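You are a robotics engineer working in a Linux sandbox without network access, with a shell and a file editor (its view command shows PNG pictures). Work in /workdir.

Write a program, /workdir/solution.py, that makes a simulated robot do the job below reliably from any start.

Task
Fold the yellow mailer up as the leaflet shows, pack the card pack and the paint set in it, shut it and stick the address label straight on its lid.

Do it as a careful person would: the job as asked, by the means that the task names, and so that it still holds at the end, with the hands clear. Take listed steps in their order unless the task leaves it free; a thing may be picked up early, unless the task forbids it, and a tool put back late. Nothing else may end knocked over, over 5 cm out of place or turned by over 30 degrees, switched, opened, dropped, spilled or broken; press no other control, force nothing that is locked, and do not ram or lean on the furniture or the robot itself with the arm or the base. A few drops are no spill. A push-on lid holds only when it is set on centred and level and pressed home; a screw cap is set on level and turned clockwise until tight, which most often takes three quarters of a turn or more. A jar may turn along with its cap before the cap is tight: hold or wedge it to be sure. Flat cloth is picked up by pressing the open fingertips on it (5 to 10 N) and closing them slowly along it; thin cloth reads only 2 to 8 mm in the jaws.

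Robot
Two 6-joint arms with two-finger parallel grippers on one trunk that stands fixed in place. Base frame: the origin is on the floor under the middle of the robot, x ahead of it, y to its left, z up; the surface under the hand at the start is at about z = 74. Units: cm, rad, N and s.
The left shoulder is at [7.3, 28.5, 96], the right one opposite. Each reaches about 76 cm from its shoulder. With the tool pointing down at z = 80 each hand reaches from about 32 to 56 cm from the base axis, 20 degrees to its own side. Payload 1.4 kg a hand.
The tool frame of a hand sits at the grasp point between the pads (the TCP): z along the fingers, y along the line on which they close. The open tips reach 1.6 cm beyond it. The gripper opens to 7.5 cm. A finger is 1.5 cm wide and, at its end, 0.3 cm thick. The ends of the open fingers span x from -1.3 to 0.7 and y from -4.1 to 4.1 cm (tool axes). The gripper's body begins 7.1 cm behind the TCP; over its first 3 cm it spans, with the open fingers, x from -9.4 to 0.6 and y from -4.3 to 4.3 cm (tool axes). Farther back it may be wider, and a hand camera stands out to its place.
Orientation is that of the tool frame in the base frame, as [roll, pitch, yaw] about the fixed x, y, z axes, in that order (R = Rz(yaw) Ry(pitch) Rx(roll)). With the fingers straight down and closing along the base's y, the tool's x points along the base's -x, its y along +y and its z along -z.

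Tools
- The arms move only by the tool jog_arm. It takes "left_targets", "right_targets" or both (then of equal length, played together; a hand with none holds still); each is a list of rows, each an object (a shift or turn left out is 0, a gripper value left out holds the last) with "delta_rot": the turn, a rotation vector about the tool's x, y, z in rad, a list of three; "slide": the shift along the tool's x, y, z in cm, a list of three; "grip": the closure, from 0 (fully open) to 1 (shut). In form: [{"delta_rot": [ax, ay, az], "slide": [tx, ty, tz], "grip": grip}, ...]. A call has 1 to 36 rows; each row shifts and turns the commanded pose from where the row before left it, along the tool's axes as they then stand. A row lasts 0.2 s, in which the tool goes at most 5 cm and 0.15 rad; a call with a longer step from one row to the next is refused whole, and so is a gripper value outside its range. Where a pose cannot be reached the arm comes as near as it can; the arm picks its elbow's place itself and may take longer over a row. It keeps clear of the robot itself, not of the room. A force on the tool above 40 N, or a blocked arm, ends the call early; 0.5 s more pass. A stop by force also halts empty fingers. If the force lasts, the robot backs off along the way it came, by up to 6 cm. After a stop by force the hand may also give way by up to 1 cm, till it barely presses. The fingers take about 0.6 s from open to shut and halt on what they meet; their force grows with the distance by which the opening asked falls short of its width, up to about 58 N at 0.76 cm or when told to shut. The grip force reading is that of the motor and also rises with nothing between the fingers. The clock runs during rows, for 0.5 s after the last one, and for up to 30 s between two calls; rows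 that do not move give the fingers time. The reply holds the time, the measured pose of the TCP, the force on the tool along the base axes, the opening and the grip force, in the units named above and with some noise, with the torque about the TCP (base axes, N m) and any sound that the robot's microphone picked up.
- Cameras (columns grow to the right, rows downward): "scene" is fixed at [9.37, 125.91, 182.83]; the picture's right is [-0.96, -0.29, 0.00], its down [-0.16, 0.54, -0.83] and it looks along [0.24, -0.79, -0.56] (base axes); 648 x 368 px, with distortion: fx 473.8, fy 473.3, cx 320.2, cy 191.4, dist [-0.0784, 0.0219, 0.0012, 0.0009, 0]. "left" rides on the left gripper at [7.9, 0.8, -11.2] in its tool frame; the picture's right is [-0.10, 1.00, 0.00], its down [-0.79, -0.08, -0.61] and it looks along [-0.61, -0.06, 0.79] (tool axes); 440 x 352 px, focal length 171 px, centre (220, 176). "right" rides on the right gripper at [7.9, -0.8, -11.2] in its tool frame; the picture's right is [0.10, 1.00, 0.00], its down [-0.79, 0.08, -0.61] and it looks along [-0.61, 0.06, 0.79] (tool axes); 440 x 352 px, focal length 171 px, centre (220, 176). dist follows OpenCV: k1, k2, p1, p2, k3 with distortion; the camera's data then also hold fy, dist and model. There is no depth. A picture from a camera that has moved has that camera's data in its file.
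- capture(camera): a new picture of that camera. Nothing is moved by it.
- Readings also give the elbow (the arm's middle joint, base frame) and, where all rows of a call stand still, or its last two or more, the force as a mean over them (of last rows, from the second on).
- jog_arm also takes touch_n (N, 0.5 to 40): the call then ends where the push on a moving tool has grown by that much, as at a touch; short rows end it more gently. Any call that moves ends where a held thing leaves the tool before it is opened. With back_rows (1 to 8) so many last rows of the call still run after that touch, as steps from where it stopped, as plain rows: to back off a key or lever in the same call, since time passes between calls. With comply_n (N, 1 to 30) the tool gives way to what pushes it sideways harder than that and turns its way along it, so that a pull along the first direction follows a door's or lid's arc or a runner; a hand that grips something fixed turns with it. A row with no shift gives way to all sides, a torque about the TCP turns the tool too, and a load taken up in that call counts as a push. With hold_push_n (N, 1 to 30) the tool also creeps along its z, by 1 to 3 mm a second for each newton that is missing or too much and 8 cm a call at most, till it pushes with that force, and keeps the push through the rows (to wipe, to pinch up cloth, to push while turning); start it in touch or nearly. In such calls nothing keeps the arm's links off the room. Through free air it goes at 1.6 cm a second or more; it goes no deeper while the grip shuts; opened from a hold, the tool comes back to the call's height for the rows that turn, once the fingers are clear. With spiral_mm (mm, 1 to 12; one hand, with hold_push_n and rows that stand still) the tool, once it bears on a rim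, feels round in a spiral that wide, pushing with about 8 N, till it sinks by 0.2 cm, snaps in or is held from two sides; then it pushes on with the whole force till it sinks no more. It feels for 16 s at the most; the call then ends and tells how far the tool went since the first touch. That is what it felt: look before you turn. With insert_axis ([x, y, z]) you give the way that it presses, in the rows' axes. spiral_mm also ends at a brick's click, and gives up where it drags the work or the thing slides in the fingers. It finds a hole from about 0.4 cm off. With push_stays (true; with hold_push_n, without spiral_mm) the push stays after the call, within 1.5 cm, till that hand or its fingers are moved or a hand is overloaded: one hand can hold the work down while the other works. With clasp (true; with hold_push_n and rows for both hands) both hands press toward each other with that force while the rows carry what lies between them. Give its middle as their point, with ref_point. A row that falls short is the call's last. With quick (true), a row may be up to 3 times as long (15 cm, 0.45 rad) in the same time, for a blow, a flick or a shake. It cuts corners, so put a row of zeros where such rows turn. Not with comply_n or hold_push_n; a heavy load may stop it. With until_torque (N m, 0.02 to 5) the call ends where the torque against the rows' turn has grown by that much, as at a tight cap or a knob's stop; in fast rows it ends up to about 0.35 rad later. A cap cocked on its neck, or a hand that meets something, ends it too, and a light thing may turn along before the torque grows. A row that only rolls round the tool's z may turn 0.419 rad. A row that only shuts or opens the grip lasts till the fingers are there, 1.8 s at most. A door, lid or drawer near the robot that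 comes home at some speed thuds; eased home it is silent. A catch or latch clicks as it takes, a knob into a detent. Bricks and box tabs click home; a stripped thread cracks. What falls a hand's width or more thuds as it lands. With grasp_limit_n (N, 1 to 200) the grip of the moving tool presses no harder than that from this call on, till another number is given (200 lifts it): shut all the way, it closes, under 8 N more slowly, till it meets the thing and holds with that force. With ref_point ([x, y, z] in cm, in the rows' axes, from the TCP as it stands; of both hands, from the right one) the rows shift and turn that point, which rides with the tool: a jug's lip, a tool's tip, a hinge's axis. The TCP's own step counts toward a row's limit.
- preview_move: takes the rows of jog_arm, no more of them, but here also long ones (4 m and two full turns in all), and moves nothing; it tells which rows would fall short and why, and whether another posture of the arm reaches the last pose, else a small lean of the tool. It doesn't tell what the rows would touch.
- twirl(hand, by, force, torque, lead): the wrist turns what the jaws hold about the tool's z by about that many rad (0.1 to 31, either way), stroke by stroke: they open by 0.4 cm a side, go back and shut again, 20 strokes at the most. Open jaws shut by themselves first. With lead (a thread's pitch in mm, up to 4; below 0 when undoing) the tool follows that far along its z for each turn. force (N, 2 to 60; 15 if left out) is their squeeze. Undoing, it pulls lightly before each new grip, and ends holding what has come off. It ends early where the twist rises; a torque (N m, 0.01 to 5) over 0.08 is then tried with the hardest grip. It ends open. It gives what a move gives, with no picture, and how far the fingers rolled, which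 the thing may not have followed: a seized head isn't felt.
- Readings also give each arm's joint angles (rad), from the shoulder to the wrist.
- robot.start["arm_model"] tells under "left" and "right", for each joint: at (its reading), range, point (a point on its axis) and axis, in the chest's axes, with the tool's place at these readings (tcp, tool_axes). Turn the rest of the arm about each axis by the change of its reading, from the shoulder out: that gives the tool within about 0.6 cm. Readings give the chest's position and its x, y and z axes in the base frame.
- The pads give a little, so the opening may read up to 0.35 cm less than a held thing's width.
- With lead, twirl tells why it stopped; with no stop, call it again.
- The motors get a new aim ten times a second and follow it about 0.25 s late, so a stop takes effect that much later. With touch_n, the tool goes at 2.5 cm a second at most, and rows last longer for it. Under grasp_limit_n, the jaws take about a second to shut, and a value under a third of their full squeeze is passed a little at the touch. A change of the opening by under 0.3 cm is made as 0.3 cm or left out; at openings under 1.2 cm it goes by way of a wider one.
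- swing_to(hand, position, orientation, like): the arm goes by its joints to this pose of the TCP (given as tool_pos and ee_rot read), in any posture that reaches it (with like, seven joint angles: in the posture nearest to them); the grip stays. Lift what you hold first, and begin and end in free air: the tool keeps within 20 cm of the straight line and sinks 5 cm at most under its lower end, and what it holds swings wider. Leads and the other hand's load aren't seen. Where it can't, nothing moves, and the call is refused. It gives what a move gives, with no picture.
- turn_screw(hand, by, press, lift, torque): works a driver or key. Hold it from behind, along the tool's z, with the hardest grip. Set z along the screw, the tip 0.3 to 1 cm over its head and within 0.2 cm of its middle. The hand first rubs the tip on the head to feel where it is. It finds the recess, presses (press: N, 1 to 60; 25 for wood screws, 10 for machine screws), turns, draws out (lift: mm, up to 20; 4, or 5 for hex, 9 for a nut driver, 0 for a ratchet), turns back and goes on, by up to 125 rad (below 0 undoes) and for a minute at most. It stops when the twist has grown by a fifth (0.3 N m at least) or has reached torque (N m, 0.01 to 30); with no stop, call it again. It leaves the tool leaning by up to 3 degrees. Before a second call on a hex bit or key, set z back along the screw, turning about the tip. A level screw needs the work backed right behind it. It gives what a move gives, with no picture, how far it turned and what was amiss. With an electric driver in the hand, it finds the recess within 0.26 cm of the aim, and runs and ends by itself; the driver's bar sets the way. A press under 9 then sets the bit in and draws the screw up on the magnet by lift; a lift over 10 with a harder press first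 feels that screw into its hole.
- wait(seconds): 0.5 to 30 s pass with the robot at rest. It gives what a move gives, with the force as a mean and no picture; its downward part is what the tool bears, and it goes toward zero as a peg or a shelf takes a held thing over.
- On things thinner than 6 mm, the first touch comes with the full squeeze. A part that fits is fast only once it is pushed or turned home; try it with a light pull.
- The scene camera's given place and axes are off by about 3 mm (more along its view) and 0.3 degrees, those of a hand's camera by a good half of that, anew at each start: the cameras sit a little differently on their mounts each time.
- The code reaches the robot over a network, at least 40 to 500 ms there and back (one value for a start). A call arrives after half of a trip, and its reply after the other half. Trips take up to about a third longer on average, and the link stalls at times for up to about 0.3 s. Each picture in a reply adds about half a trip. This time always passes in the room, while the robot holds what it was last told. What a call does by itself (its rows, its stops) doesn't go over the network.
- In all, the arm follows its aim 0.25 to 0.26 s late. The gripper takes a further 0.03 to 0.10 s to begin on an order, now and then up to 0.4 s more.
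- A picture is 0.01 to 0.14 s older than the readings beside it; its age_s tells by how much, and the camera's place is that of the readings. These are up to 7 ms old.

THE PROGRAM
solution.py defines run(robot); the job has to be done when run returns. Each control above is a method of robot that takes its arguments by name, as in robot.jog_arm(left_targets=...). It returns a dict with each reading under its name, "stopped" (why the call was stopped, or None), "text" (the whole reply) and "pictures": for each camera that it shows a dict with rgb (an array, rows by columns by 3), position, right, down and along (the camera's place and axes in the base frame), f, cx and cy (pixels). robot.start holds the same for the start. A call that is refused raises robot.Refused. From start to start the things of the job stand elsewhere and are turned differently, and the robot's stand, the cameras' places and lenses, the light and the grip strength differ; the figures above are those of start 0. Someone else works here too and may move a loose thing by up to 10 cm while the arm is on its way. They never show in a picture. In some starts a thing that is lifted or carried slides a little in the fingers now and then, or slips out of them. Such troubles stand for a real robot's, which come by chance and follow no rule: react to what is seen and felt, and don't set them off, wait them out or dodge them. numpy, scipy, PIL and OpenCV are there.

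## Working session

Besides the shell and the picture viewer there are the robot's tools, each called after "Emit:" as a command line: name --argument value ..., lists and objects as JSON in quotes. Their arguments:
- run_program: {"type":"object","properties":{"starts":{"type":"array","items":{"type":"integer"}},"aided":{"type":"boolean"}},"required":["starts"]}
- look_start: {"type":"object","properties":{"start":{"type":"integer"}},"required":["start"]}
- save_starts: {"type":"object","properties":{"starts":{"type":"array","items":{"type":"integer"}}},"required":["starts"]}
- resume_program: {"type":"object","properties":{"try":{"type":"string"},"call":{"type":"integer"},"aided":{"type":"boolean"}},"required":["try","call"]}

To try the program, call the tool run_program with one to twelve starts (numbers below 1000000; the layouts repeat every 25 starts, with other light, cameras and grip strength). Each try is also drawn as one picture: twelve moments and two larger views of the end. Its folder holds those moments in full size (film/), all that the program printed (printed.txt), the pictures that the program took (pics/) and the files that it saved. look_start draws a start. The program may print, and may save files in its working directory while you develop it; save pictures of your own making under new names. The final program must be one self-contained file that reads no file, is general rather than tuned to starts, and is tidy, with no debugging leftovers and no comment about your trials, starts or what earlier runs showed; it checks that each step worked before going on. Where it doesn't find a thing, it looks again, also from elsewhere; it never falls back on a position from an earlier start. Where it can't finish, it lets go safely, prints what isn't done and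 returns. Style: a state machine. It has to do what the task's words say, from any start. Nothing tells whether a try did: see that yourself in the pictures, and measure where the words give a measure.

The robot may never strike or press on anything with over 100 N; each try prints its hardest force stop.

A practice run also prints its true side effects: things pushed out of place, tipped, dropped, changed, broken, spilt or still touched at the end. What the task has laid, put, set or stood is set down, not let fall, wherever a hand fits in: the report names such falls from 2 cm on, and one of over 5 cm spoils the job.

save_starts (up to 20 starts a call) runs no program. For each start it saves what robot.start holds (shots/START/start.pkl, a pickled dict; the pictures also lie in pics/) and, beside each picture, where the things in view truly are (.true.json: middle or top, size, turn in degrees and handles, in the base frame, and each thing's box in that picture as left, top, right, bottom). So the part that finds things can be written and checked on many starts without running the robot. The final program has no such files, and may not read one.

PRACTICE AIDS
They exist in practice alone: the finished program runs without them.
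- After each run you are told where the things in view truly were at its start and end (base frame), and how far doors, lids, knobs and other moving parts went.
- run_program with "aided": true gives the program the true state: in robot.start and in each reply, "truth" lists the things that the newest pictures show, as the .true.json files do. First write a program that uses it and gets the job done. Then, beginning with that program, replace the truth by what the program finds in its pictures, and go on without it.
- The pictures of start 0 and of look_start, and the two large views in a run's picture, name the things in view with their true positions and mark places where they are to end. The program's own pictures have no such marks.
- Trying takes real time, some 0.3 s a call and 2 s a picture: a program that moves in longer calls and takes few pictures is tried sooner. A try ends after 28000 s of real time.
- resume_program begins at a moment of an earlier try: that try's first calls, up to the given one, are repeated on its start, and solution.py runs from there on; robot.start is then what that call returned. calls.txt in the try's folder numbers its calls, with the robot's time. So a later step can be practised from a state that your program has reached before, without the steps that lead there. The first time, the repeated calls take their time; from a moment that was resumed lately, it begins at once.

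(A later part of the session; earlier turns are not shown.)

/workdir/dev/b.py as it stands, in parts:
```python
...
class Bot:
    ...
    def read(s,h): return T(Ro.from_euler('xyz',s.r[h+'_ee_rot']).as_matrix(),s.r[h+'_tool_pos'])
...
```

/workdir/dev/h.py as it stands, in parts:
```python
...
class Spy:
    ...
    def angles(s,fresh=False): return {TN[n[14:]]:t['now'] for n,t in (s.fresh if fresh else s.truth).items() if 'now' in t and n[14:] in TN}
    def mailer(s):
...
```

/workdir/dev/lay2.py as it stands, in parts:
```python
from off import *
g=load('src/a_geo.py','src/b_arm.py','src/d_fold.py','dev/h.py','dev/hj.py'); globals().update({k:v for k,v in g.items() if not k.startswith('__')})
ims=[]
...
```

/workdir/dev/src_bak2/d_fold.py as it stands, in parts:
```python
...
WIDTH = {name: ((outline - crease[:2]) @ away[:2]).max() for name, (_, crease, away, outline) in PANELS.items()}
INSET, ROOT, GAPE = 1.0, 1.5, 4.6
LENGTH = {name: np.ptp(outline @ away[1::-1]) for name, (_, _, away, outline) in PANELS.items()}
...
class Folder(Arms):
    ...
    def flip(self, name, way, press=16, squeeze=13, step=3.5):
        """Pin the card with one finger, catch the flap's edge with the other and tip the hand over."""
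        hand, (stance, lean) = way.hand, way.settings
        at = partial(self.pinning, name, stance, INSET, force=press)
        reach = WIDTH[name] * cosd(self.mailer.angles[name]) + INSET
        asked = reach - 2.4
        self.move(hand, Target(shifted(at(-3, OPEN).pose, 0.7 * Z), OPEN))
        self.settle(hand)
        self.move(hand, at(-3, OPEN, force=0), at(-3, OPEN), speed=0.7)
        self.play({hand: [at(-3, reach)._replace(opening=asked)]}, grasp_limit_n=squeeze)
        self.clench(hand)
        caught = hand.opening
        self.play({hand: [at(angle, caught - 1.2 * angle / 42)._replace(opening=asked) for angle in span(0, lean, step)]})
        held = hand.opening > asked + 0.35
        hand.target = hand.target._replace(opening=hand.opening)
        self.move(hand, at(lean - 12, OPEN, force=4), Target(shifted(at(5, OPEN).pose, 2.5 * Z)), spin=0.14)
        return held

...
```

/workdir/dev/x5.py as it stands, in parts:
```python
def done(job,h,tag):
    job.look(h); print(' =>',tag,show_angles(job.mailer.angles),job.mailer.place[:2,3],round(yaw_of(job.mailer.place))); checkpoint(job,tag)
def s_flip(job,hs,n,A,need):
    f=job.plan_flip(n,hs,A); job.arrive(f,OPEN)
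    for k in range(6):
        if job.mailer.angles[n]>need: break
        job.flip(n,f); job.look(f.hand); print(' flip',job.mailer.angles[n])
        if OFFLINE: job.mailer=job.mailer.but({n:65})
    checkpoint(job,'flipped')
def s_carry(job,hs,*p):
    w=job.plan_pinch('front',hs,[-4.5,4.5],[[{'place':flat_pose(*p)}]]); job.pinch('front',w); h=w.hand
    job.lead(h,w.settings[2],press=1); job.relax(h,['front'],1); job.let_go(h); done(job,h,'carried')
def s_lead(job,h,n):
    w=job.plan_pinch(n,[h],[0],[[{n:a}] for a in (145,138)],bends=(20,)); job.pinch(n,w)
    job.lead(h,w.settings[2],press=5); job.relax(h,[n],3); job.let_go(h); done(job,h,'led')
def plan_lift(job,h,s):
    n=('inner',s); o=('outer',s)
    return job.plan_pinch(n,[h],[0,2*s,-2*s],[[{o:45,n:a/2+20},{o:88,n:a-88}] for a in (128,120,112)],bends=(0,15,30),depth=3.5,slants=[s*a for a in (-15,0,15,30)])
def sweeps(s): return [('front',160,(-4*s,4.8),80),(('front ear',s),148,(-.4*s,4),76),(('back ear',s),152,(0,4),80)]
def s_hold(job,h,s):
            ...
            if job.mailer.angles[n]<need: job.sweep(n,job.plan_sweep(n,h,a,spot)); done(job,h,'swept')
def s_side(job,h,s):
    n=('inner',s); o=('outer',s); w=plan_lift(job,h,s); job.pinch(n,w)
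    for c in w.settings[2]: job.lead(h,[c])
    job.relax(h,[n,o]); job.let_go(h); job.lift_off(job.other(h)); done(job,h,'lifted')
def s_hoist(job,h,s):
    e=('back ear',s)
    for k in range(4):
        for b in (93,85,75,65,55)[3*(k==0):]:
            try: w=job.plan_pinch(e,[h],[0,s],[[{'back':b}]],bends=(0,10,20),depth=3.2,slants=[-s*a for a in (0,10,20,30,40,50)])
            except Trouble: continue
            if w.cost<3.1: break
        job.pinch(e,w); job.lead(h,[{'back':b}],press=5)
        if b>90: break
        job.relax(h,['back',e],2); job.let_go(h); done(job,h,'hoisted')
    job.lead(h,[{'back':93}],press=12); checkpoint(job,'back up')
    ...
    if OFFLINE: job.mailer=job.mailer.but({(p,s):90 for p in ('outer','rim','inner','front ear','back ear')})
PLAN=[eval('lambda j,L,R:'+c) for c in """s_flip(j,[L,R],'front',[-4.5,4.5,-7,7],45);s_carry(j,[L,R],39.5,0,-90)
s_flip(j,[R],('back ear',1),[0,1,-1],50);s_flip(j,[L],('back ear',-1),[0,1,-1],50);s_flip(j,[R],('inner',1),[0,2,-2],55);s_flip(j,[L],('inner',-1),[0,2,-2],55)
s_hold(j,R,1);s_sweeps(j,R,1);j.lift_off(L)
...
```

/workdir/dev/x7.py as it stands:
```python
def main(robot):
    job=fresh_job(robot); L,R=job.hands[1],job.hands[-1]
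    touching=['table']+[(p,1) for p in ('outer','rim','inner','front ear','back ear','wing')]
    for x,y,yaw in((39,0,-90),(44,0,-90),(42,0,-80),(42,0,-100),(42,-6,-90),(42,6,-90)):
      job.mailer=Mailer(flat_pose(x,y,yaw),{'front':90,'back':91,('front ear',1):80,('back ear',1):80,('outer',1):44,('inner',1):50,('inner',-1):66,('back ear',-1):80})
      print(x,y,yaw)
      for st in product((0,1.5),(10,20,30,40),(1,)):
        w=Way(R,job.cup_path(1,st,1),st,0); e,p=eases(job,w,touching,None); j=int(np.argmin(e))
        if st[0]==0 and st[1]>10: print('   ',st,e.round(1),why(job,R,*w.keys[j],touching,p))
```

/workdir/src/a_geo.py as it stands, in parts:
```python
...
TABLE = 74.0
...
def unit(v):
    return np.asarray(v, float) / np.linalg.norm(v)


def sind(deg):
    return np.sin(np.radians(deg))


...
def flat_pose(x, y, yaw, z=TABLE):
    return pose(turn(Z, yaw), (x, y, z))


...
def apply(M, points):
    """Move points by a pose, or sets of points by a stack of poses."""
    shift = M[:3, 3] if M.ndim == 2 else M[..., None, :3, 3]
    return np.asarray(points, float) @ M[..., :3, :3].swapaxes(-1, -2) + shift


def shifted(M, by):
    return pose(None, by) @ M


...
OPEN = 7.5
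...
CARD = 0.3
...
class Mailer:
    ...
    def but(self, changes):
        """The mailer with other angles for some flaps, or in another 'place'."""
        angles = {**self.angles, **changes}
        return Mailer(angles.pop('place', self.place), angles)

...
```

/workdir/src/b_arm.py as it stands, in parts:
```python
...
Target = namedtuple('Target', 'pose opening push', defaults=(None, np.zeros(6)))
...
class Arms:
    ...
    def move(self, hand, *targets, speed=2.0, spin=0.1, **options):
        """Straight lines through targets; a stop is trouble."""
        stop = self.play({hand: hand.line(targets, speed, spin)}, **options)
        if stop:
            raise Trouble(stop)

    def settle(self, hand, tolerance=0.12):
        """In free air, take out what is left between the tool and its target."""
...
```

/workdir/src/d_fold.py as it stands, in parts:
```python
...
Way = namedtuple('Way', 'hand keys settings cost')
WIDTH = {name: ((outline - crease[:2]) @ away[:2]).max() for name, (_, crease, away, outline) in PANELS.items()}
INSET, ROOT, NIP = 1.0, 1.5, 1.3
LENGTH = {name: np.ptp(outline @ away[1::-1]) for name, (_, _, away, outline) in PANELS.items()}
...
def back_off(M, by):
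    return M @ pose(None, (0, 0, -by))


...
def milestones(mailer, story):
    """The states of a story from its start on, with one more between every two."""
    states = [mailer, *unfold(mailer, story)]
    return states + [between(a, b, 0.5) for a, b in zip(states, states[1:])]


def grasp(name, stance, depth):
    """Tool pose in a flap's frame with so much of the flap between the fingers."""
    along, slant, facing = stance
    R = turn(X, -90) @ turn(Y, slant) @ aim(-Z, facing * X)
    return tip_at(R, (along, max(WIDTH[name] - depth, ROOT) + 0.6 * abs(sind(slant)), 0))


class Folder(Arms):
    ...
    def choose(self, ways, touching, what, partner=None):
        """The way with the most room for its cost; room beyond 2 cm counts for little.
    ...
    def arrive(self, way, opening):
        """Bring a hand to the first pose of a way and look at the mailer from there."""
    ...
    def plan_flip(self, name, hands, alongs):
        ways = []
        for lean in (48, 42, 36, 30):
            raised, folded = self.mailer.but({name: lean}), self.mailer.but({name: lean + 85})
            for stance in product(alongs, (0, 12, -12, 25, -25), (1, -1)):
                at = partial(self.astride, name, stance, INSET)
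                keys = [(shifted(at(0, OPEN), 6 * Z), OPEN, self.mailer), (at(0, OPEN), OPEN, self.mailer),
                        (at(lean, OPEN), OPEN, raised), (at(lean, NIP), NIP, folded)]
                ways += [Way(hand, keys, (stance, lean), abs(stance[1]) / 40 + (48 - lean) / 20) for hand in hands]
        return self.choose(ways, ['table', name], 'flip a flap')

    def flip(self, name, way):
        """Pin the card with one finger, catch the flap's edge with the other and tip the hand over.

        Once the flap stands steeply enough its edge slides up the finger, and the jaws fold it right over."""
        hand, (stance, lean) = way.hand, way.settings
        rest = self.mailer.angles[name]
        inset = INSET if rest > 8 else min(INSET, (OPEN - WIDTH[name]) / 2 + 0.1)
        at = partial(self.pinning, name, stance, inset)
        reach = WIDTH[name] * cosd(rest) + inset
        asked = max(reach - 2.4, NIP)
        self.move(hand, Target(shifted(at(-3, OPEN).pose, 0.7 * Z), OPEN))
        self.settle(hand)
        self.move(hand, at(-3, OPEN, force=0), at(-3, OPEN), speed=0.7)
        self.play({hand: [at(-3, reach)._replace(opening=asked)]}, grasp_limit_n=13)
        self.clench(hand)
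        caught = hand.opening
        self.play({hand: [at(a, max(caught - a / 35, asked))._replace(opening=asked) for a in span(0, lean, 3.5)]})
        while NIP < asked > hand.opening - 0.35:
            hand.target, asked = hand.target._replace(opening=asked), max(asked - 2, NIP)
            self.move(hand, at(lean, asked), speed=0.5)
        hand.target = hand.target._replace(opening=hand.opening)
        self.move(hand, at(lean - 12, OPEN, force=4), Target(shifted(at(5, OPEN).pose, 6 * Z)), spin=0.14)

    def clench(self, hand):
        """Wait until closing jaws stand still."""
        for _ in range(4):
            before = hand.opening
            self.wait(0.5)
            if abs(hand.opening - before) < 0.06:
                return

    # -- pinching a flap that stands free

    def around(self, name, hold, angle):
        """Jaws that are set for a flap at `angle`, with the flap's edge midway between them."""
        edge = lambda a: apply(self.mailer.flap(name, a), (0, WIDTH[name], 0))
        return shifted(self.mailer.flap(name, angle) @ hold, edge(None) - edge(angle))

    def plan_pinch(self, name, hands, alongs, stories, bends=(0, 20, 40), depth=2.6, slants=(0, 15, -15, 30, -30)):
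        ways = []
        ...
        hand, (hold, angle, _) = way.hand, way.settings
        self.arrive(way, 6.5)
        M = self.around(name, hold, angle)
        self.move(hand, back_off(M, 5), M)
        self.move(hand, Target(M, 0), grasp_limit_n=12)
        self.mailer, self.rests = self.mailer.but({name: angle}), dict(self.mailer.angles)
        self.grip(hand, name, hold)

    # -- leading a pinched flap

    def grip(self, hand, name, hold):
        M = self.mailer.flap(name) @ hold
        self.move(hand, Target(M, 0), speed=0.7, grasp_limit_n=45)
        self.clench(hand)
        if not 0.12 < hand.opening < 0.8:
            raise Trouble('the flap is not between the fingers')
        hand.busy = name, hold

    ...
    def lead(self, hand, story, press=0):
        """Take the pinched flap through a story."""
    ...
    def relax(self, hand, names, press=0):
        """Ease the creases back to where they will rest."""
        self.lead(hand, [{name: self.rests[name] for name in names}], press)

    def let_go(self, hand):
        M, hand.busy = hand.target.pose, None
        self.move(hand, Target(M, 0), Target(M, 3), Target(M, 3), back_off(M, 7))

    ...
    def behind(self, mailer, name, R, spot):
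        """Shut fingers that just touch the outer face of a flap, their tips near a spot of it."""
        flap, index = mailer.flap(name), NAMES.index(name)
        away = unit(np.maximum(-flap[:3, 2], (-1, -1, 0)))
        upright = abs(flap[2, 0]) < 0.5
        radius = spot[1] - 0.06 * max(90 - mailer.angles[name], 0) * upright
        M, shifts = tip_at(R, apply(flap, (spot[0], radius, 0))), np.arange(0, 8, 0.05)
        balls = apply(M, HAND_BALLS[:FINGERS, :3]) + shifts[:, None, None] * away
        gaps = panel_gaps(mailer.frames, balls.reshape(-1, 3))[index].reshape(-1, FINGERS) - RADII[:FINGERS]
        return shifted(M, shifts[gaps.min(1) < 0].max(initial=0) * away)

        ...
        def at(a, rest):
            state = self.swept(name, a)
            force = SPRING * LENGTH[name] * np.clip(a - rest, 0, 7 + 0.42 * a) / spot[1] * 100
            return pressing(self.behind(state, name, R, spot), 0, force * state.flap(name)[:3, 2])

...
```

```bash
cd /workdir; python3 - <<'E'
s=open('src/d_fold.py').read()
s=s.replace("""            raised, folded = self.mailer.but({name: lean}), self.mailer.but({name: lean + 85})
""","""            raised = self.mailer.but({name: lean})
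""")
s=s.replace("""                keys = [(shifted(at(0, OPEN), 6 * Z), OPEN, self.mailer), (at(0, OPEN), OPEN, self.mailer),
                        (at(lean, OPEN), OPEN, raised), (at(lean, NIP), NIP, folded)]
""","""                keys = [(shifted(at(0), 5 * Z), OPEN, self.mailer), (at(0), OPEN, self.mailer), (at(lean), OPEN, raised)]
""").replace("at = partial(self.astride, name, stance, INSET)","at = partial(self.astride, name, stance, INSET, opening=OPEN)").replace("(48 - lean) / 20","(48 - lean) / 12")
s=s.replace('''tip the hand over.

        Once the flap stands steeply enough its edge slides up the finger, and the jaws fold it right over."""''','''tip the hand over."""''')
s=s.replace("asked = max(reach - 2.4, NIP)","asked = reach - 2.4")
a=s.index("        while NIP < asked"); b=s.index("        hand.target = hand.target._replace(opening=hand.opening)\n        self.move(hand, at(lean - 12")
s=s[:a]+s[b:]
s=s.replace("6 * Z)), spin=0.14)","5 * Z)), spin=0.14)")
s=s.replace("INSET, ROOT, NIP = 1.0, 1.5, 1.3","INSET, ROOT, GAPE = 1.0, 1.5, 4.6")
a=s.index("    # -- pinching a flap that stands free"); b=s.index("    # -- leading a pinched flap")
s=s[:a]+'''    # -- pinching a flap that stands off the table

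    def around(self, name, stance, depth, angle):
        """Half-open jaws, set for a flap at `angle`, round its edge as it stands.

        Gives the pose clear of the edge, the pose with the outer finger on it, and how deep it is in the jaws."""
        flap = self.mailer.flap(name, angle)
        edge = apply(self.mailer.flap(name), (0, WIDTH[name], -CARD / 2))
        depth = min(depth, (edge[2] - TABLE - 0.35 - 0.6 * abs(sind(stance[1]))) / max(flap[2, 1], 0.1))
        M = shifted(flap @ grasp(name, stance, depth), edge - apply(flap, (0, WIDTH[name], -GAPE / 2)))
        gap = GAPE / 2 - min((angle - self.mailer.angles[name]) / 30, 1.1)
        return shifted(M, gap * outward(flap)), M, depth

    def plan_pinch(self, name, hands, alongs, stories, depth=2.4, slants=(0, 12, -12, 25, -25)):
        """A stance in which to pinch a flap, and then to lead it through one of the stories."""
        ways = []
        for bend in (0, 18, 35, 47):
            angle = self.mailer.angles[name] + bend
            plots = [milestones(self.mailer.but({name: angle}), story) for story in stories]
            for stance in product(alongs, slants, (1, -1)):
                M, _, deep = self.around(name, stance, depth, angle)
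                hold = grasp(name, stance, deep)
                for rank, states in enumerate(plots):
                    keys = [(back_off(M, deep + 3.5), GAPE, self.mailer), (M, GAPE, self.mailer)]
                    keys += [(state.flap(name) @ hold, CARD, state) for state in states]
                    cost = abs(stance[1]) / 60 + (bend / 50) ** 2 + 0.4 * rank
                    ways += [Way(hand, keys, (stance, depth, angle, stories[rank]), cost) for hand in hands]
        return self.choose(ways, ['table', name], 'pinch a flap')

    def pinch(self, name, way):
        hand, (stance, depth, angle, _) = way.hand, way.settings
        self.arrive(way, GAPE)
        clear, M, depth = self.around(name, stance, depth, angle)
        self.move(hand, back_off(clear, depth + 2), clear)
        self.settle(hand, 0.2)
        flap, bend = self.mailer.flap(name, angle), max(angle - self.mailer.angles[name], 0)
        near = depth * np.tan(np.radians(bend)) + 0.6
        closed = shifted(M, (near - GAPE) / 2 * flap[:3, 2])
        self.move(hand, M, Target(closed, near), speed=0.6)
        self.move(hand, Target(shifted(closed, bend / 80 * outward(flap)), 0), grasp_limit_n=12)
        self.rests = dict(self.mailer.angles)
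        self.mailer = self.mailer.but({name: angle})
        self.grip(hand, name, grasp(name, stance, depth))

'''+s[b:]
s=s.replace("        away = unit(np.maximum(-flap[:3, 2], (-1, -1, 0)))\n","        away = outward(flap)\n")
s=s.replace("def grasp(name, stance, depth):",'''def outward(flap):
    """The direction off a flap's outer face, but level where that would lead down."""
    return unit(np.maximum(-flap[:3, 2], (-1, -1, 0)))


def grasp(name, stance, depth):''')
open('src/d_fold.py','w').write(s)
s=open('dev/x5.py').read()
a=s.index('def s_carry'); b=s.index('def sweeps')
s=s[:a]+'''def s_carry(job,hs,*p):
    w=job.plan_pinch('front',hs,[-4.5,4.5],[[{'place':flat_pose(*p)},{'front':a}] for a in (120,110,100)]); job.pinch('front',w); h=w.hand
    job.lead(h,w.settings[-1][:1],press=1); job.lead(h,w.settings[-1][1:],press=6); job.relax(h,['front'],3); job.let_go(h); done(job,h,'carried')
def s_pre(job,h,n,A,need):
    s_flip(job,[h],n,A,15)
    if job.mailer.angles[n]>need: return
    w=job.plan_pinch(n,[h],A,[[{n:a}] for a in (140,132,124,116)]); job.pinch(n,w)
    job.lead(h,w.settings[-1],press=5); job.relax(h,[n],3); job.let_go(h); done(job,h,'led')
'''+s[b:]
s=s.replace("{n:65}","{n:20}").replace("[-4.5,4.5,-7,7],45)","[-4.5,4.5,-7,7],20)").replace("s_flip(j,[R],(","s_pre(j,R,(").replace("s_flip(j,[L],(","s_pre(j,L,(").replace("bends=(0,10,20),depth=3.2","depth=3.2").replace("39.5,0,-90","39,0,-90")
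a=s.index('def s_side'); b=s.index('def s_hoist'); s=s[:a]+s[b:]
open('dev/x5.py','w').write(s)
E
cd dev; ./o x5.py | cut -c1-150 | grep -v '=>'; cd ..; dev/mk dev/x5.py
```

```text
 > flip a flap left ((4.5, 25, 1), 48) cost 1.2 k2 j4:3.0 Lfe/finger0:3.9
 flip 0.0
 flip 20
 flip 20
 flip 20
 flip 20
 flip 20
  best [-0.9 -1.1  1.9  1.9  1.9  1.9  1.9] left ((-4.5, 0, 1), 2.4, 67, (, fr=100)) trunk/link1:-1.1 Rfe/finger3:1.8
TROUBLE no room to pinch a flap
cpu 1.0996577739715576
```

```bash
cd /workdir; ls; ls src dev; wc -l src/* dev/*.py; cat src/a_geo.py
```

```text
dev
pics
runs
shots
solution.py
src
start0
v
dev:
b.py
build.sh
c1.py
cal.pkl
cal.py
cal2.py
colfit.py
colfit2.py
colfit3.py
d_old.py
e1.py
e10.py
e2.py
e3.py
e4.py
e5.py
e6.py
e7.py
e8.py
e9.py
flat.py
geo.py
h.py
hj.py
k.py
kin0.py
lay.py
lay2.py
lg
mk
mk.sh
mont.py
o
off.py
offrun.py
rect.py
src_bak1
src_bak2
stiff.py
t1.py
t2.py
t3.py
t4.py
t5.py
tab.py
u.py
x1.py
x2.py
x3.py
x4.py
x5.py
x6.py
x7.py

src:
a_geo.py
b_arm.py
d_fold.py
   311 src/a_geo.py
   239 src/b_arm.py
   363 src/d_fold.py
    73 dev/b.py
    70 dev/c1.py
    20 dev/cal.py
    29 dev/cal2.py
    31 dev/colfit.py
    12 dev/colfit2.py
    23 dev/colfit3.py
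   314 dev/d_old.py
    12 dev/e1.py
    18 dev/e10.py
    21 dev/e2.py
    14 dev/e3.py
    30 dev/e4.py
    23 dev/e5.py
    32 dev/e6.py
    27 dev/e7.py
    19 dev/e8.py
    18 dev/e9.py
    43 dev/flat.py
    14 dev/geo.py
    66 dev/h.py
    60 dev/hj.py
    52 dev/k.py
    19 dev/kin0.py
    11 dev/lay.py
    16 dev/lay2.py
    19 dev/mont.py
    23 dev/off.py
     3 dev/offrun.py
    35 dev/rect.py
    19 dev/stiff.py
    15 dev/t1.py
    21 dev/t2.py
    17 dev/t3.py
    14 dev/t4.py
    18 dev/t5.py
     9 dev/tab.py
    18 dev/u.py
     6 dev/x1.py
    30 dev/x2.py
    37 dev/x3.py
    37 dev/x4.py
    56 dev/x5.py
    13 dev/x6.py
     9 dev/x7.py
  2379 total
from collections import namedtuple
from contextlib import contextmanager
from functools import cached_property, partial
from itertools import product

import cv2
import numpy as np
from scipy.ndimage import map_coordinates
from scipy.optimize import least_squares
from scipy.spatial.distance import cdist
from scipy.spatial.transform import Rotation

# ---------------------------------------------------------------- geometry

X, Y, Z = np.eye(3)
TABLE = 74.0


def vec(*values):
    return np.array(values, float)


def unit(v):
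    return np.asarray(v, float) / np.linalg.norm(v)


def sind(deg):
    return np.sin(np.radians(deg))


def cosd(deg):
    return np.cos(np.radians(deg))


def wrap(deg, period=360):
    return (deg + period / 2) % period - period / 2


def turn(axis, deg):
    """Rotation matrix about an axis."""
    x, y, z = unit(axis)
    K = np.array([[0, -z, y], [z, 0, -x], [-y, x, 0]])
    return np.eye(3) + sind(deg) * K + (1 - cosd(deg)) * K @ K


def pose(R=None, p=(0, 0, 0)):
    M = np.zeros(np.shape(p)[:-1] + (4, 4))
    M[..., :3, :3] = np.eye(3) if R is None else R
    M[..., :3, 3], M[..., 3, 3] = p, 1
    return M


def flat_pose(x, y, yaw, z=TABLE):
    return pose(turn(Z, yaw), (x, y, z))


def yaw_of(M):
    return np.degrees(np.arctan2(M[1, 0], M[0, 0]))


def twist(x):
    """Pose from a rotation vector and a shift."""
    return pose(Rotation.from_rotvec(x[:3]).as_matrix(), x[3:6])


def inv(M):
    return pose(M[:3, :3].T, -M[:3, :3].T @ M[:3, 3])


def apply(M, points):
    """Move points by a pose, or sets of points by a stack of poses."""
    shift = M[:3, 3] if M.ndim == 2 else M[..., None, :3, 3]
    return np.asarray(points, float) @ M[..., :3, :3].swapaxes(-1, -2) + shift


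def shifted(M, by):
    return pose(None, by) @ M


def rotvec(R):
    return Rotation.from_matrix(R).as_rotvec()


def distance(A, B):
    """Shift (cm) and turn (rad) between two poses."""
    cosine = (np.sum(A[:3, :3] * B[:3, :3]) - 1) / 2
    return np.linalg.norm(A[:3, 3] - B[:3, 3]), np.arccos(np.clip(cosine, -1, 1))


def blend(A, B, t):
    step = rotvec(A[:3, :3].T @ B[:3, :3])
    return pose(A[:3, :3] @ Rotation.from_rotvec(step * t).as_matrix(),
                A[:3, 3] * (1 - t) + B[:3, 3] * t)


def aim(z, x):
    """Tool orientation with the fingers along z and the camera side toward x."""
    z = unit(z)
    x = unit(x - z * np.dot(x, z))
    return np.column_stack([x, np.cross(z, x), z])


def tip_at(R, point, side=0.0):
    """Tool pose with a fingertip, `side` cm off the middle, at a point."""
    return pose(R, np.asarray(point, float) - R @ vec(0, side, TIP))


# ---------------------------------------------------------------- arm model

TIP = 1.6
OPEN = 7.5
LIMITS = np.array([[-2.58, 3.02], [-1.536, 2.06], [0.035, 3.054],
                   [-1.536, 1.536], [0.035, 3.107], [-2.06, 2.06]])
STIFFNESS = vec(80, 80, 80, 10, 10, 10)
FRICTION = np.radians([0.15, 0.5, 0.35, 0.3, 0.28, 0.33])
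FLANGE = np.array([[0, 0, 1], [0, 1, 0], [-1, 0, 0.0]])
HAND = vec(16.63, 0, -4.4)
UPPER, FORE, WRIST = 26.4, vec(24.5, 0, 6), 7.4


def rot(axis, angle):
    """Rotation matrices about a coordinate axis (0, 1 or 2), for any array of angles."""
    i, j = (axis + 1) % 3, (axis + 2) % 3
    R = np.zeros(np.shape(angle) + (3, 3))
    R[..., axis, axis] = 1
    R[..., i, i] = R[..., j, j] = np.cos(angle)
    R[..., j, i] = np.sin(angle)
    R[..., i, j] = -R[..., j, i]
    return R


def chain(side, q):
    """Tool poses, joint places and joint axes; side is +1 (left) or -1."""
    q = np.moveaxis(q, -1, 0)
    R = rot(2, -side * q[0])
    root = vec(6, 30 * side, 96) + 0 * R[..., 0]
    shoulder, across, vertical = root + 2 * R[..., 0], R[..., 1], R[..., 2]
    R = R @ rot(1, q[1])
    elbow = shoulder + UPPER * R[..., 2]
    R = R @ rot(1, q[2] - np.pi / 2)
    pitch = elbow + R @ FORE
    R = R @ rot(1, q[3])
    wrist, up = pitch + WRIST * R[..., 0], R[..., 2]
    R = R @ rot(2, side * (q[4] - np.pi / 2)) @ rot(0, -side * q[5])
    places = np.stack([root, shoulder, elbow, pitch, wrist, wrist], -2)
    axes = np.stack([-side * vertical, across, across, across, side * up, -side * R[..., 0]], -2)
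    return pose(R @ FLANGE, wrist + R @ HAND), places, axes


def inverse(side, M):
    """Joint angles for tool poses, and by how much the arm is short of full stretch."""
    R = M[..., :3, :3] @ FLANGE.T
    x, y, z = np.moveaxis(M[..., :3, 3] - R @ HAND - vec(6, 30 * side, 96), -1, 0)
    bearing = np.arctan2(y, x)
    L = rot(2, -bearing) @ R
    yaw, pitch = np.arcsin(np.clip(L[..., 1, 0], -1, 1)), np.arctan2(-L[..., 2, 0], L[..., 0, 0])
    N = rot(2, -yaw) @ rot(1, -pitch) @ L
    out, up = np.hypot(x, y) - 2 - WRIST * np.cos(pitch), z + WRIST * np.sin(pitch)
    fore, reach = np.hypot(FORE[0], FORE[2]), np.hypot(out, up)
    bend = np.arccos(np.clip((reach ** 2 - UPPER ** 2 - fore ** 2) / (2 * UPPER * fore), -1, 1))
    q1 = np.arctan2(out, up) - np.arctan2(fore * np.sin(bend), UPPER + fore * np.cos(bend))
    q2 = bend + np.arctan2(FORE[2], FORE[0])
    q = np.stack([-side * bearing, q1, q2, pitch - q1 - q2 + np.pi / 2,
                  side * yaw + np.pi / 2, -side * np.arctan2(N[..., 2, 1], N[..., 1, 1])], -1)
    return q, UPPER + fore - reach


def torques(side, q, force, point, moment=(0, 0, 0)):
    """Joint torques (N m) that exert a force at a point, and a moment."""
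    _, places, axes = chain(side, q)
    return np.sum(axes * (np.cross((point - places) / 100, force) + moment), axis=1)


def weight_torques(side, q):
    M, P, axes = chain(side, q)
    centres = np.array([(P[1] + P[2]) / 2, (P[2] + P[3]) / 2, P[3], P[4], apply(M, (-4, 0, -9))])
    weights = vec(1.3, 1.0, 0.45, 0.4, 0.9) * 0.098
    carried = np.array([[1, 1, 1, 1, 1], [1, 1, 1, 1, 1], [0, 1, 1, 1, 1],
                        [0, 0, 0, 1, 1], [0, 0, 0, 0, 1], [0, 0, 0, 0, 1]]) * weights
    lever = carried @ centres - carried.sum(1)[:, None] * P
    return axes[:, 1] * lever[:, 0] - axes[:, 0] * lever[:, 1]


def true_pose(side, q, errors, load=0.0):
    """Where the tool is. The errors: joint offsets, camera mount, stand, sag (six of each)."""
    middle = pose(None, (37, 0, TABLE))
    M = chain(side, q + errors[:6] + errors[18:24] * (weight_torques(side, q) - load))[0]
    return middle @ twist(errors[12:18]) @ inv(middle) @ M


# Balls (x, y, z, radius) that cover one finger and the rest of a hand.
FINGER = np.array([[0, .2, .3, .45], [-1, .2, 0, .4], [0, .4, -1.5, .6], [-2, .4, -1.6, .5],
                   [0, .6, -3.2, .7], [-3, .6, -3.2, .7], [-1.5, .7, -3.5, .7],
                   [-.3, .9, -5.2, 1], [-3, .9, -5.3, 1], [-5.6, .9, -5.3, 1],
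                   [-.5, 1.1, -7, 1.1], [-4.4, 1.1, -7, 1.1], [-8.3, 1.1, -7, 1.1]])
BODY = np.array([[x, y, -8.8, 1.8] for x in (-1.1, -4.4, -7.7) for y in (-2.6, 0, 2.6)]
                + [[-4.4, 0, -12.5, 3.5], [7.9, 1, -11.5, 2], [7.9, -1, -11.5, 2],
                   [4.8, 0, -12, 1.3], [2, 0, -12, 1.3]])


HAND_BALLS = np.vstack([FINGER, FINGER * (1, -1, 1, 1), BODY])
JAW_TRAVEL = np.repeat([Y / 2, -Y / 2, 0 * Y], (len(FINGER), len(FINGER), len(BODY)), axis=0)
RADII = np.r_[HAND_BALLS[:, 3], 5.6, 3.8, 3.8, 4.5, 4.3, 4.8, 4.0]
FINGERS = 2 * len(FINGER)


def arm_balls(side, M, opening):
    """Centres of the balls that cover a hand, its wrist and its forearm."""
    _, places, axes = chain(side, inverse(side, M)[0])
    elbow, pitch, wrist = np.moveaxis(places[..., 2:5, :], -2, 0)
    up, back = side * axes[..., 4, :], (elbow - pitch) / np.linalg.norm(FORE)
    links = [wrist + 3 * up, wrist - 2.5 * up, pitch - 3 * side * axes[..., 3, :], pitch,
             (pitch + wrist) / 2 + 4 * up, pitch + 6 * back, pitch + 12 * back]
    hand = apply(M, HAND_BALLS[:, :3] + np.multiply.outer(opening, JAW_TRAVEL))
    return np.concatenate([hand, np.stack(links, -2)], -2)


# ---------------------------------------------------------------- the mailer
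# Its frame: origin on the table under the middle of the base, X to the right,
# Y toward the lid. Flaps that come in pairs are keyed (name, +1 or -1 along X).

CARD = 0.3


def mirrored(half):
    return half + [(-x, y) for x, y in half[::-1]]


def mailer_panels():
    """name: (parent, middle of the crease, direction away from it, outline)."""
    panels = {
        'base': (None, (0, 0), (0, 1), mirrored([(9.32, -5.91), (9.32, 5.91)])),
        'front': ('base', (0, -5.91), (0, -1), mirrored([(8.99, -11.95), (8.99, -5.91)])),
        'back': ('base', (0, 5.91), (0, 1), mirrored([(8.99, 5.91), (8.99, 11.97)])),
        'lid': ('back', (0, 11.97), (0, 1), mirrored([(8.22, 11.97), (8.22, 23.46)])),
        'tuck': ('lid', (0, 23.46), (0, 1), mirrored(
            [(7.75, 23.46), (7.75, 27), (7.5, 27.9), (6.7, 28.65), (5.6, 28.95)]))}
    ear = [(8.99, 6.15), (14.5, 6.15), (14.5, 10.15), (12.3, 11.65), (8.99, 11.85)]
    pairs = {
        'front ear': ('front', (8.99, -9), [(x, -y) for x, y in ear[::-1]]),
        'back ear': ('back', (8.99, 9), ear),
        'wing': ('lid', (8.22, 18.5), [(8.22, 12.05), (9.5, 12.6), (11, 13.7), (12.4, 15.5), (13.4, 17.1),
                                       (13.45, 19), (13.3, 21.1), (8.22, 22.9)]),
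        'outer': ('base', (9.32, 0), [(9.32, -5.95), (15.44, -5.95), (15.44, 5.95), (9.32, 5.95)]),
        'rim': ('outer', (15.44, 0), [(15.44, -5.65), (16.11, -5.65), (16.11, 5.65), (15.44, 5.65)]),
        'inner': ('rim', (16.11, 0), [(16.11, -5.65), (22, -5.35), (22, 5.35), (16.11, 5.65)])}
    for s in (1, -1):
        for name, (parent, (x, y), outline) in pairs.items():
            panels[name, s] = ((parent, s) if parent in pairs else parent, (s * x, y), (s, 0),
                               [(s * a, b) for a, b in outline[::s]])
    return {name: (parent, vec(*crease, CARD / 2), vec(*away, 0), np.array(outline, float))
            for name, (parent, crease, away, outline) in panels.items()}


PANELS = mailer_panels()
NAMES = list(PANELS)
CREASES = np.array([pose(np.column_stack([np.cross(away, Z), away, Z]), crease) for _, crease, away, _ in PANELS.values()])
UNCREASE = np.linalg.inv(CREASES)


def edge_lines(outline):
    """Outward normal and offset of each edge of a convex outline, padded to ten."""
    along = np.roll(outline, -1, 0) - outline
    normals = along[:, ::-1] * (1, -1) / np.linalg.norm(along, axis=1)[:, None]
    return np.resize(np.c_[normals, -np.sum(outline * normals, 1)], (10, 3))


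EDGE_LINES = np.array([edge_lines(panel[3]) for panel in PANELS.values()])


def beside_panels(local):
    """How far points, given in each panel's own frame, lie outside its outline."""
    return (EDGE_LINES[..., :2] @ local[..., :2].swapaxes(-1, -2) + EDGE_LINES[..., 2:]).max(-2)


def in_frames(frames, points):
    """Points in the frame of each panel."""
    return (points[..., None, :, :] - frames[..., None, :3, 3]) @ frames[..., :3, :3]


def panel_gaps(frames, centres):
    """Distance of each panel (rows) from each point (columns)."""
    local = in_frames(frames, centres)
    return np.hypot(np.maximum(beside_panels(local), 0), local[..., 2] - CARD / 2) - CARD / 2


class Mailer:
    """Where the mailer lies and how far each flap is folded (degrees)."""

    def __init__(self, place, angles=()):
        self.place = place
        self.angles = {**dict.fromkeys(PANELS, 0.0), **dict(angles)}

    def but(self, changes):
        """The mailer with other angles for some flaps, or in another 'place'."""
        angles = {**self.angles, **changes}
        return Mailer(angles.pop('place', self.place), angles)

    @cached_property
    def frames(self):
        """For each panel, the pose that takes its flat outline to where it is."""
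        bends = CREASES @ pose(rot(0, np.radians([self.angles[name] for name in NAMES])), 0 * CREASES[:, 0, :3]) @ UNCREASE
        frames = {None: self.place}
        for name, bend in zip(NAMES, bends):
            frames[name] = frames[PANELS[name][0]] @ bend
        return np.array([frames[name] for name in NAMES])

    def flap(self, name, angle=None):
        """Frame of a flap: origin on its crease, y away from it, z out of its inner face."""
        frame = self.frames[NAMES.index(name)] @ CREASES[NAMES.index(name)]
        return frame if angle is None else frame @ pose(turn(X, angle - self.angles[name]))
```

```bash
cd /workdir; cat src/b_arm.py
```

```text
# ---------------------------------------------------------------- moving

class Trouble(Exception):
    """A step could not be done as planned; the job looks again and retries."""


# A true tool pose, the jaws' opening, and the force and moment to exert there.
Target = namedtuple('Target', 'pose opening push', defaults=(None, np.zeros(6)))
USUAL_ERRORS = np.r_[np.zeros(18), 0, 0.001, -0.0005, 0.009, 0.013, 0.006]


def pressing(M, opening, force, side=0.0):
    """Target that exerts a force with the fingertips, `side` cm off the middle."""
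    lever = M[:3, :3] @ vec(0, side, TIP) / 100
    return Target(M, opening, np.r_[force, np.cross(lever, force)])


class Hand:
    """One arm: its readings, its calibration and what it was last told."""

    def __init__(self, side, reply):
        self.side, self.name = side, 'left' if side > 0 else 'right'
        self.errors = USUAL_ERRORS.copy()
        self.busy = None
        self.update(reply)
        self.rebase()

    def update(self, reply):
        R = Rotation.from_euler('xyz', reply[self.name + '_ee_rot']).as_matrix()
        self.read = pose(R, reply[self.name + '_tool_pos'])
        self.q = inverse(self.side, self.read)[0]
        self.opening = reply[self.name + '_opening']

    def rebase(self):
        """Take the measured pose as the commanded one, as the robot does after a stop."""
        self.commanded, self.commanded_q, self.wanted_q = self.read, self.q, self.q
        self.lead, self.trim = np.zeros(6), np.zeros(6)
        self.target = Target(self.pose, self.opening)

    @property
    def load(self):
        """Joint torques beyond friction."""
        lag = self.commanded_q - self.q
        return (lag - np.clip(lag, -FRICTION, FRICTION)) * STIFFNESS

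    @property
    def pose(self):
        return true_pose(self.side, self.q, self.errors, self.load)

    def tip(self, side=0):
        return apply(self.pose, (0, side * self.opening / 2, TIP))

    def joints_for(self, M):
        """The joint readings at which the tool truly has this pose."""
        read = M
        for _ in range(3):
            q, _ = inverse(self.side, read)
            read = chain(self.side, q)[0] @ inv(true_pose(self.side, q, self.errors)) @ M
        return inverse(self.side, read)[0]

    def room(self, M):
        """How far poses are from the arm's limits, in a measure like centimetres."""
        q, slack = inverse(self.side, M)
        q = q - self.errors[:6]
        return np.minimum(20 * np.minimum(q - LIMITS[:, 0], LIMITS[:, 1] - q).min(-1), 2 * slack) - 1.2

    def balls(self):
        return arm_balls(self.side, self.target.pose, self.target.opening)

    def command(self, target):
        """Pose to command for a target: ahead of it by the friction and the load."""
        q = self.joints_for(target.pose)
        self.lead = np.clip(self.lead + 3 * (q - self.wanted_q), -FRICTION, FRICTION)
        self.wanted_q, self.target = q, target
        load = torques(self.side, q, target.push[:3], target.pose[:3, 3], target.push[3:])
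        q = q + self.lead + self.trim + load * (1 / STIFFNESS + self.errors[18:24])
        self.commanded_q = np.clip(q, LIMITS[:, 0] + 0.01, LIMITS[:, 1] - 0.01)
        return chain(self.side, self.commanded_q)[0]

    def line(self, targets, speed, spin):
        """Targets at even steps along straight lines."""
        steps, last = [], self.target
        for goal in targets:
            goal = goal if isinstance(goal, Target) else Target(goal)
            if goal.opening is None:
                goal = goal._replace(opening=last.opening)
            shift, angle = distance(last.pose, goal.pose)
            count = int(np.ceil(max(shift / speed, angle / spin, abs(goal.opening - last.opening) / 1.5,
                                    np.abs(goal.push - last.push).max() / 6, 0.5)))
            for t in np.arange(1, count + 1) / count:
                steps.append(Target(blend(last.pose, goal.pose, t), last.opening * (1 - t) + goal.opening * t,
                                    last.push * (1 - t) + goal.push * t))
            last = goal
        return steps


def block(M, size):
    """An obstacle: a box that stands on the pose M."""
    return inv(M @ pose(None, (0, 0, size[2] / 2))), vec(*size) / 2


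def outside(obstacle, points):
    """Distance of points from an obstacle."""
    into, half = obstacle
    beyond = np.abs(apply(into, points)) - half
    return np.linalg.norm(np.maximum(beyond, 0), axis=-1) + np.minimum(beyond.max(-1), 0)


FIXTURES = {'table': block(flat_pose(60, 0, 0, TABLE - 10), (120, 240, 10)),
            'trunk': block(flat_pose(0, 0, 0, 60), (35, 90, 29.5)),
            'leaflet': block(flat_pose(78, 0, 0), (22, 200, 30))}


class Arms:
    """Both arms, with a map of what they must keep clear of."""

    def __init__(self, robot):
        self.robot = robot
        self.hands = {side: Hand(side, robot.start) for side in (1, -1)}
        self.obstacles = dict(FIXTURES)
        self.mailer = None
        self.random = np.random.default_rng(0)

    def other(self, hand):
        return self.hands[-hand.side]

    def take(self, reply):
        for hand in self.hands.values():
            hand.update(reply)
        return reply

    def wait(self, seconds):
        return self.take(self.robot.wait(seconds=seconds))

    def play(self, paths, **options):
        """Run targets, one a row, for one hand or both. Returns why it stopped, if it did."""
        rows = {hand: [] for hand in paths}
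        for i in range(max(map(len, paths.values()))):
            goals = {hand: hand.command(path[min(i, len(path) - 1)]) for hand, path in paths.items()}
            gaps = np.array([distance(hand.commanded, M) for hand, M in goals.items()])
            count = int(np.ceil(max((gaps / (4.8, 0.145)).max(), 0.5)))
            for hand, M in goals.items():
                begin = hand.commanded
                for t in np.arange(1, count + 1) / count:
                    step = inv(hand.commanded) @ blend(begin, M, t)
                    hand.commanded = hand.commanded @ step
                    rows[hand].append({'slide': step[:3, 3].tolist(), 'delta_rot': rotvec(step[:3, :3]).tolist(),
                                       'grip': float(np.clip(1 - hand.target.opening / OPEN, 0, 1))})
                hand.commanded = M
        for i in range(0, max(map(len, rows.values())), 36):
            batch = {hand.name + '_targets': mine[i:i + 36] for hand, mine in rows.items()}
            reply = self.take(self.robot.jog_arm(**batch, **options))
            if reply['stopped'] or 'short' in reply['text']:
                for hand in paths:
                    hand.rebase()
                return reply['stopped'] or 'a pose was out of reach'
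        return None

    def move(self, hand, *targets, speed=2.0, spin=0.1, **options):
        """Straight lines through targets; a stop is trouble."""
        stop = self.play({hand: hand.line(targets, speed, spin)}, **options)
        if stop:
            raise Trouble(stop)

    def settle(self, hand, tolerance=0.12):
        """In free air, take out what is left between the tool and its target."""
        for _ in range(3):
            shift, angle = distance(hand.pose, hand.target.pose)
            if shift < tolerance and angle < 0.012:
                return
            miss = hand.wanted_q - hand.q
            lead = np.where(np.abs(miss) > 0.0015, np.sign(miss) * FRICTION, hand.lead)
            hand.trim = np.clip(hand.trim + 0.8 * miss * (lead * hand.lead > 0), -0.02, 0.02)
            hand.lead = lead
            self.move(hand, hand.target)

    # -- clearance and routes

    def clearance(self, hand, poses, opening, frames, touching=(), partner=None):
        """For each pose, the least gap of an arm from the room, the mailer's panels and the other arm.

        The fingers may meet whatever `touching` names; the table stands for flat panels, too."""
        centres = arm_balls(hand.side, poses, opening)
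        gaps = panel_gaps(frames, centres) - RADII
        met = np.array([name in touching for name in NAMES]) | ('table' in touching) & (frames[..., 2, 2] > 0.995)
        gaps[..., :FINGERS] += 99 * met[..., None]
        gaps = [gaps.min((1, 2))]
        for name, obstacle in self.obstacles.items():
            gaps.append((outside(obstacle, centres) - RADII)[:, FINGERS * (name in touching):].min(1))
        if partner is not None:
            apart = cdist(centres.reshape(-1, 3), partner.reshape(-1, 3)) - np.resize(RADII, partner.size // 3)
            gaps.append((apart.min(1).reshape(len(poses), -1) - RADII).min(1) - 1)
        return np.min(gaps, axis=0)

    def route(self, hand, goal, opening):
        """A path of poses to the goal that is straight in the joints between a few waypoints."""
        begin, side = hand.target.pose, hand.side
        gaps = partial(self.clearance, hand, opening=max(opening, hand.target.opening),
                       frames=self.mailer.frames, partner=self.other(hand).balls())
        ends = np.array([begin, goal])
        tight = gaps(ends)

        def leg(a, b):
            count = int(np.ceil(max(np.abs((b - a) * (50, 50, 40, 32, 28, 22)).sum() / 4.5, 1)))
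            poses = chain(side, np.linspace(a, b, count + 1)[1:])[0]
            need = (tight - 0.3 + 0.15 * cdist(poses[:, :3, 3], ends[:, :3, 3])).min(1)
            return list(poses) if np.all(gaps(poses) >= np.minimum(need, 2.0)) else None

        rest = vec(0.1, 0.1, 1.4, 1.2, 1.57, 0)
        for attempt in range(400):
            lifts = self.random.uniform(0, min(attempt, 15), 2) * (attempt > 0)
            stops = [inverse(side, M)[0] for M in
                     (begin, shifted(begin, lifts[0] * Z), shifted(goal, lifts[1] * Z), goal)]
            if attempt > 12:
                middle = (stops[1] + stops[2]) / 2
                stops.insert(2, middle + (rest - middle) * self.random.uniform(0, 1.2, 6))
            stops[1:-1] = np.clip(stops[1:-1], LIMITS[:, 0] + 0.12, LIMITS[:, 1] - 0.12)
            path = []
            for a, b in zip(stops, stops[1:]):
                poses = leg(a, b)
                if poses is None:
                    break
                path += poses
            else:
                return path
        raise Trouble('no free way for the %s hand' % hand.name)

    def travel(self, hand, goal, opening=None):
        """Go through free air to a pose."""
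        opening = hand.target.opening if opening is None else opening
        path, kept = self.route(hand, goal, opening), [hand.target.pose]
        for M, after in zip(path, path[1:]):
            shift, angle = distance(kept[-1], after)
            if shift > 4.3 or angle > 0.125:
                kept.append(M)
        hand.trim = np.zeros(6)
        self.move(hand, *(Target(M, opening) for M in kept[1:] + [goal]), speed=4.5, spin=0.135)
```

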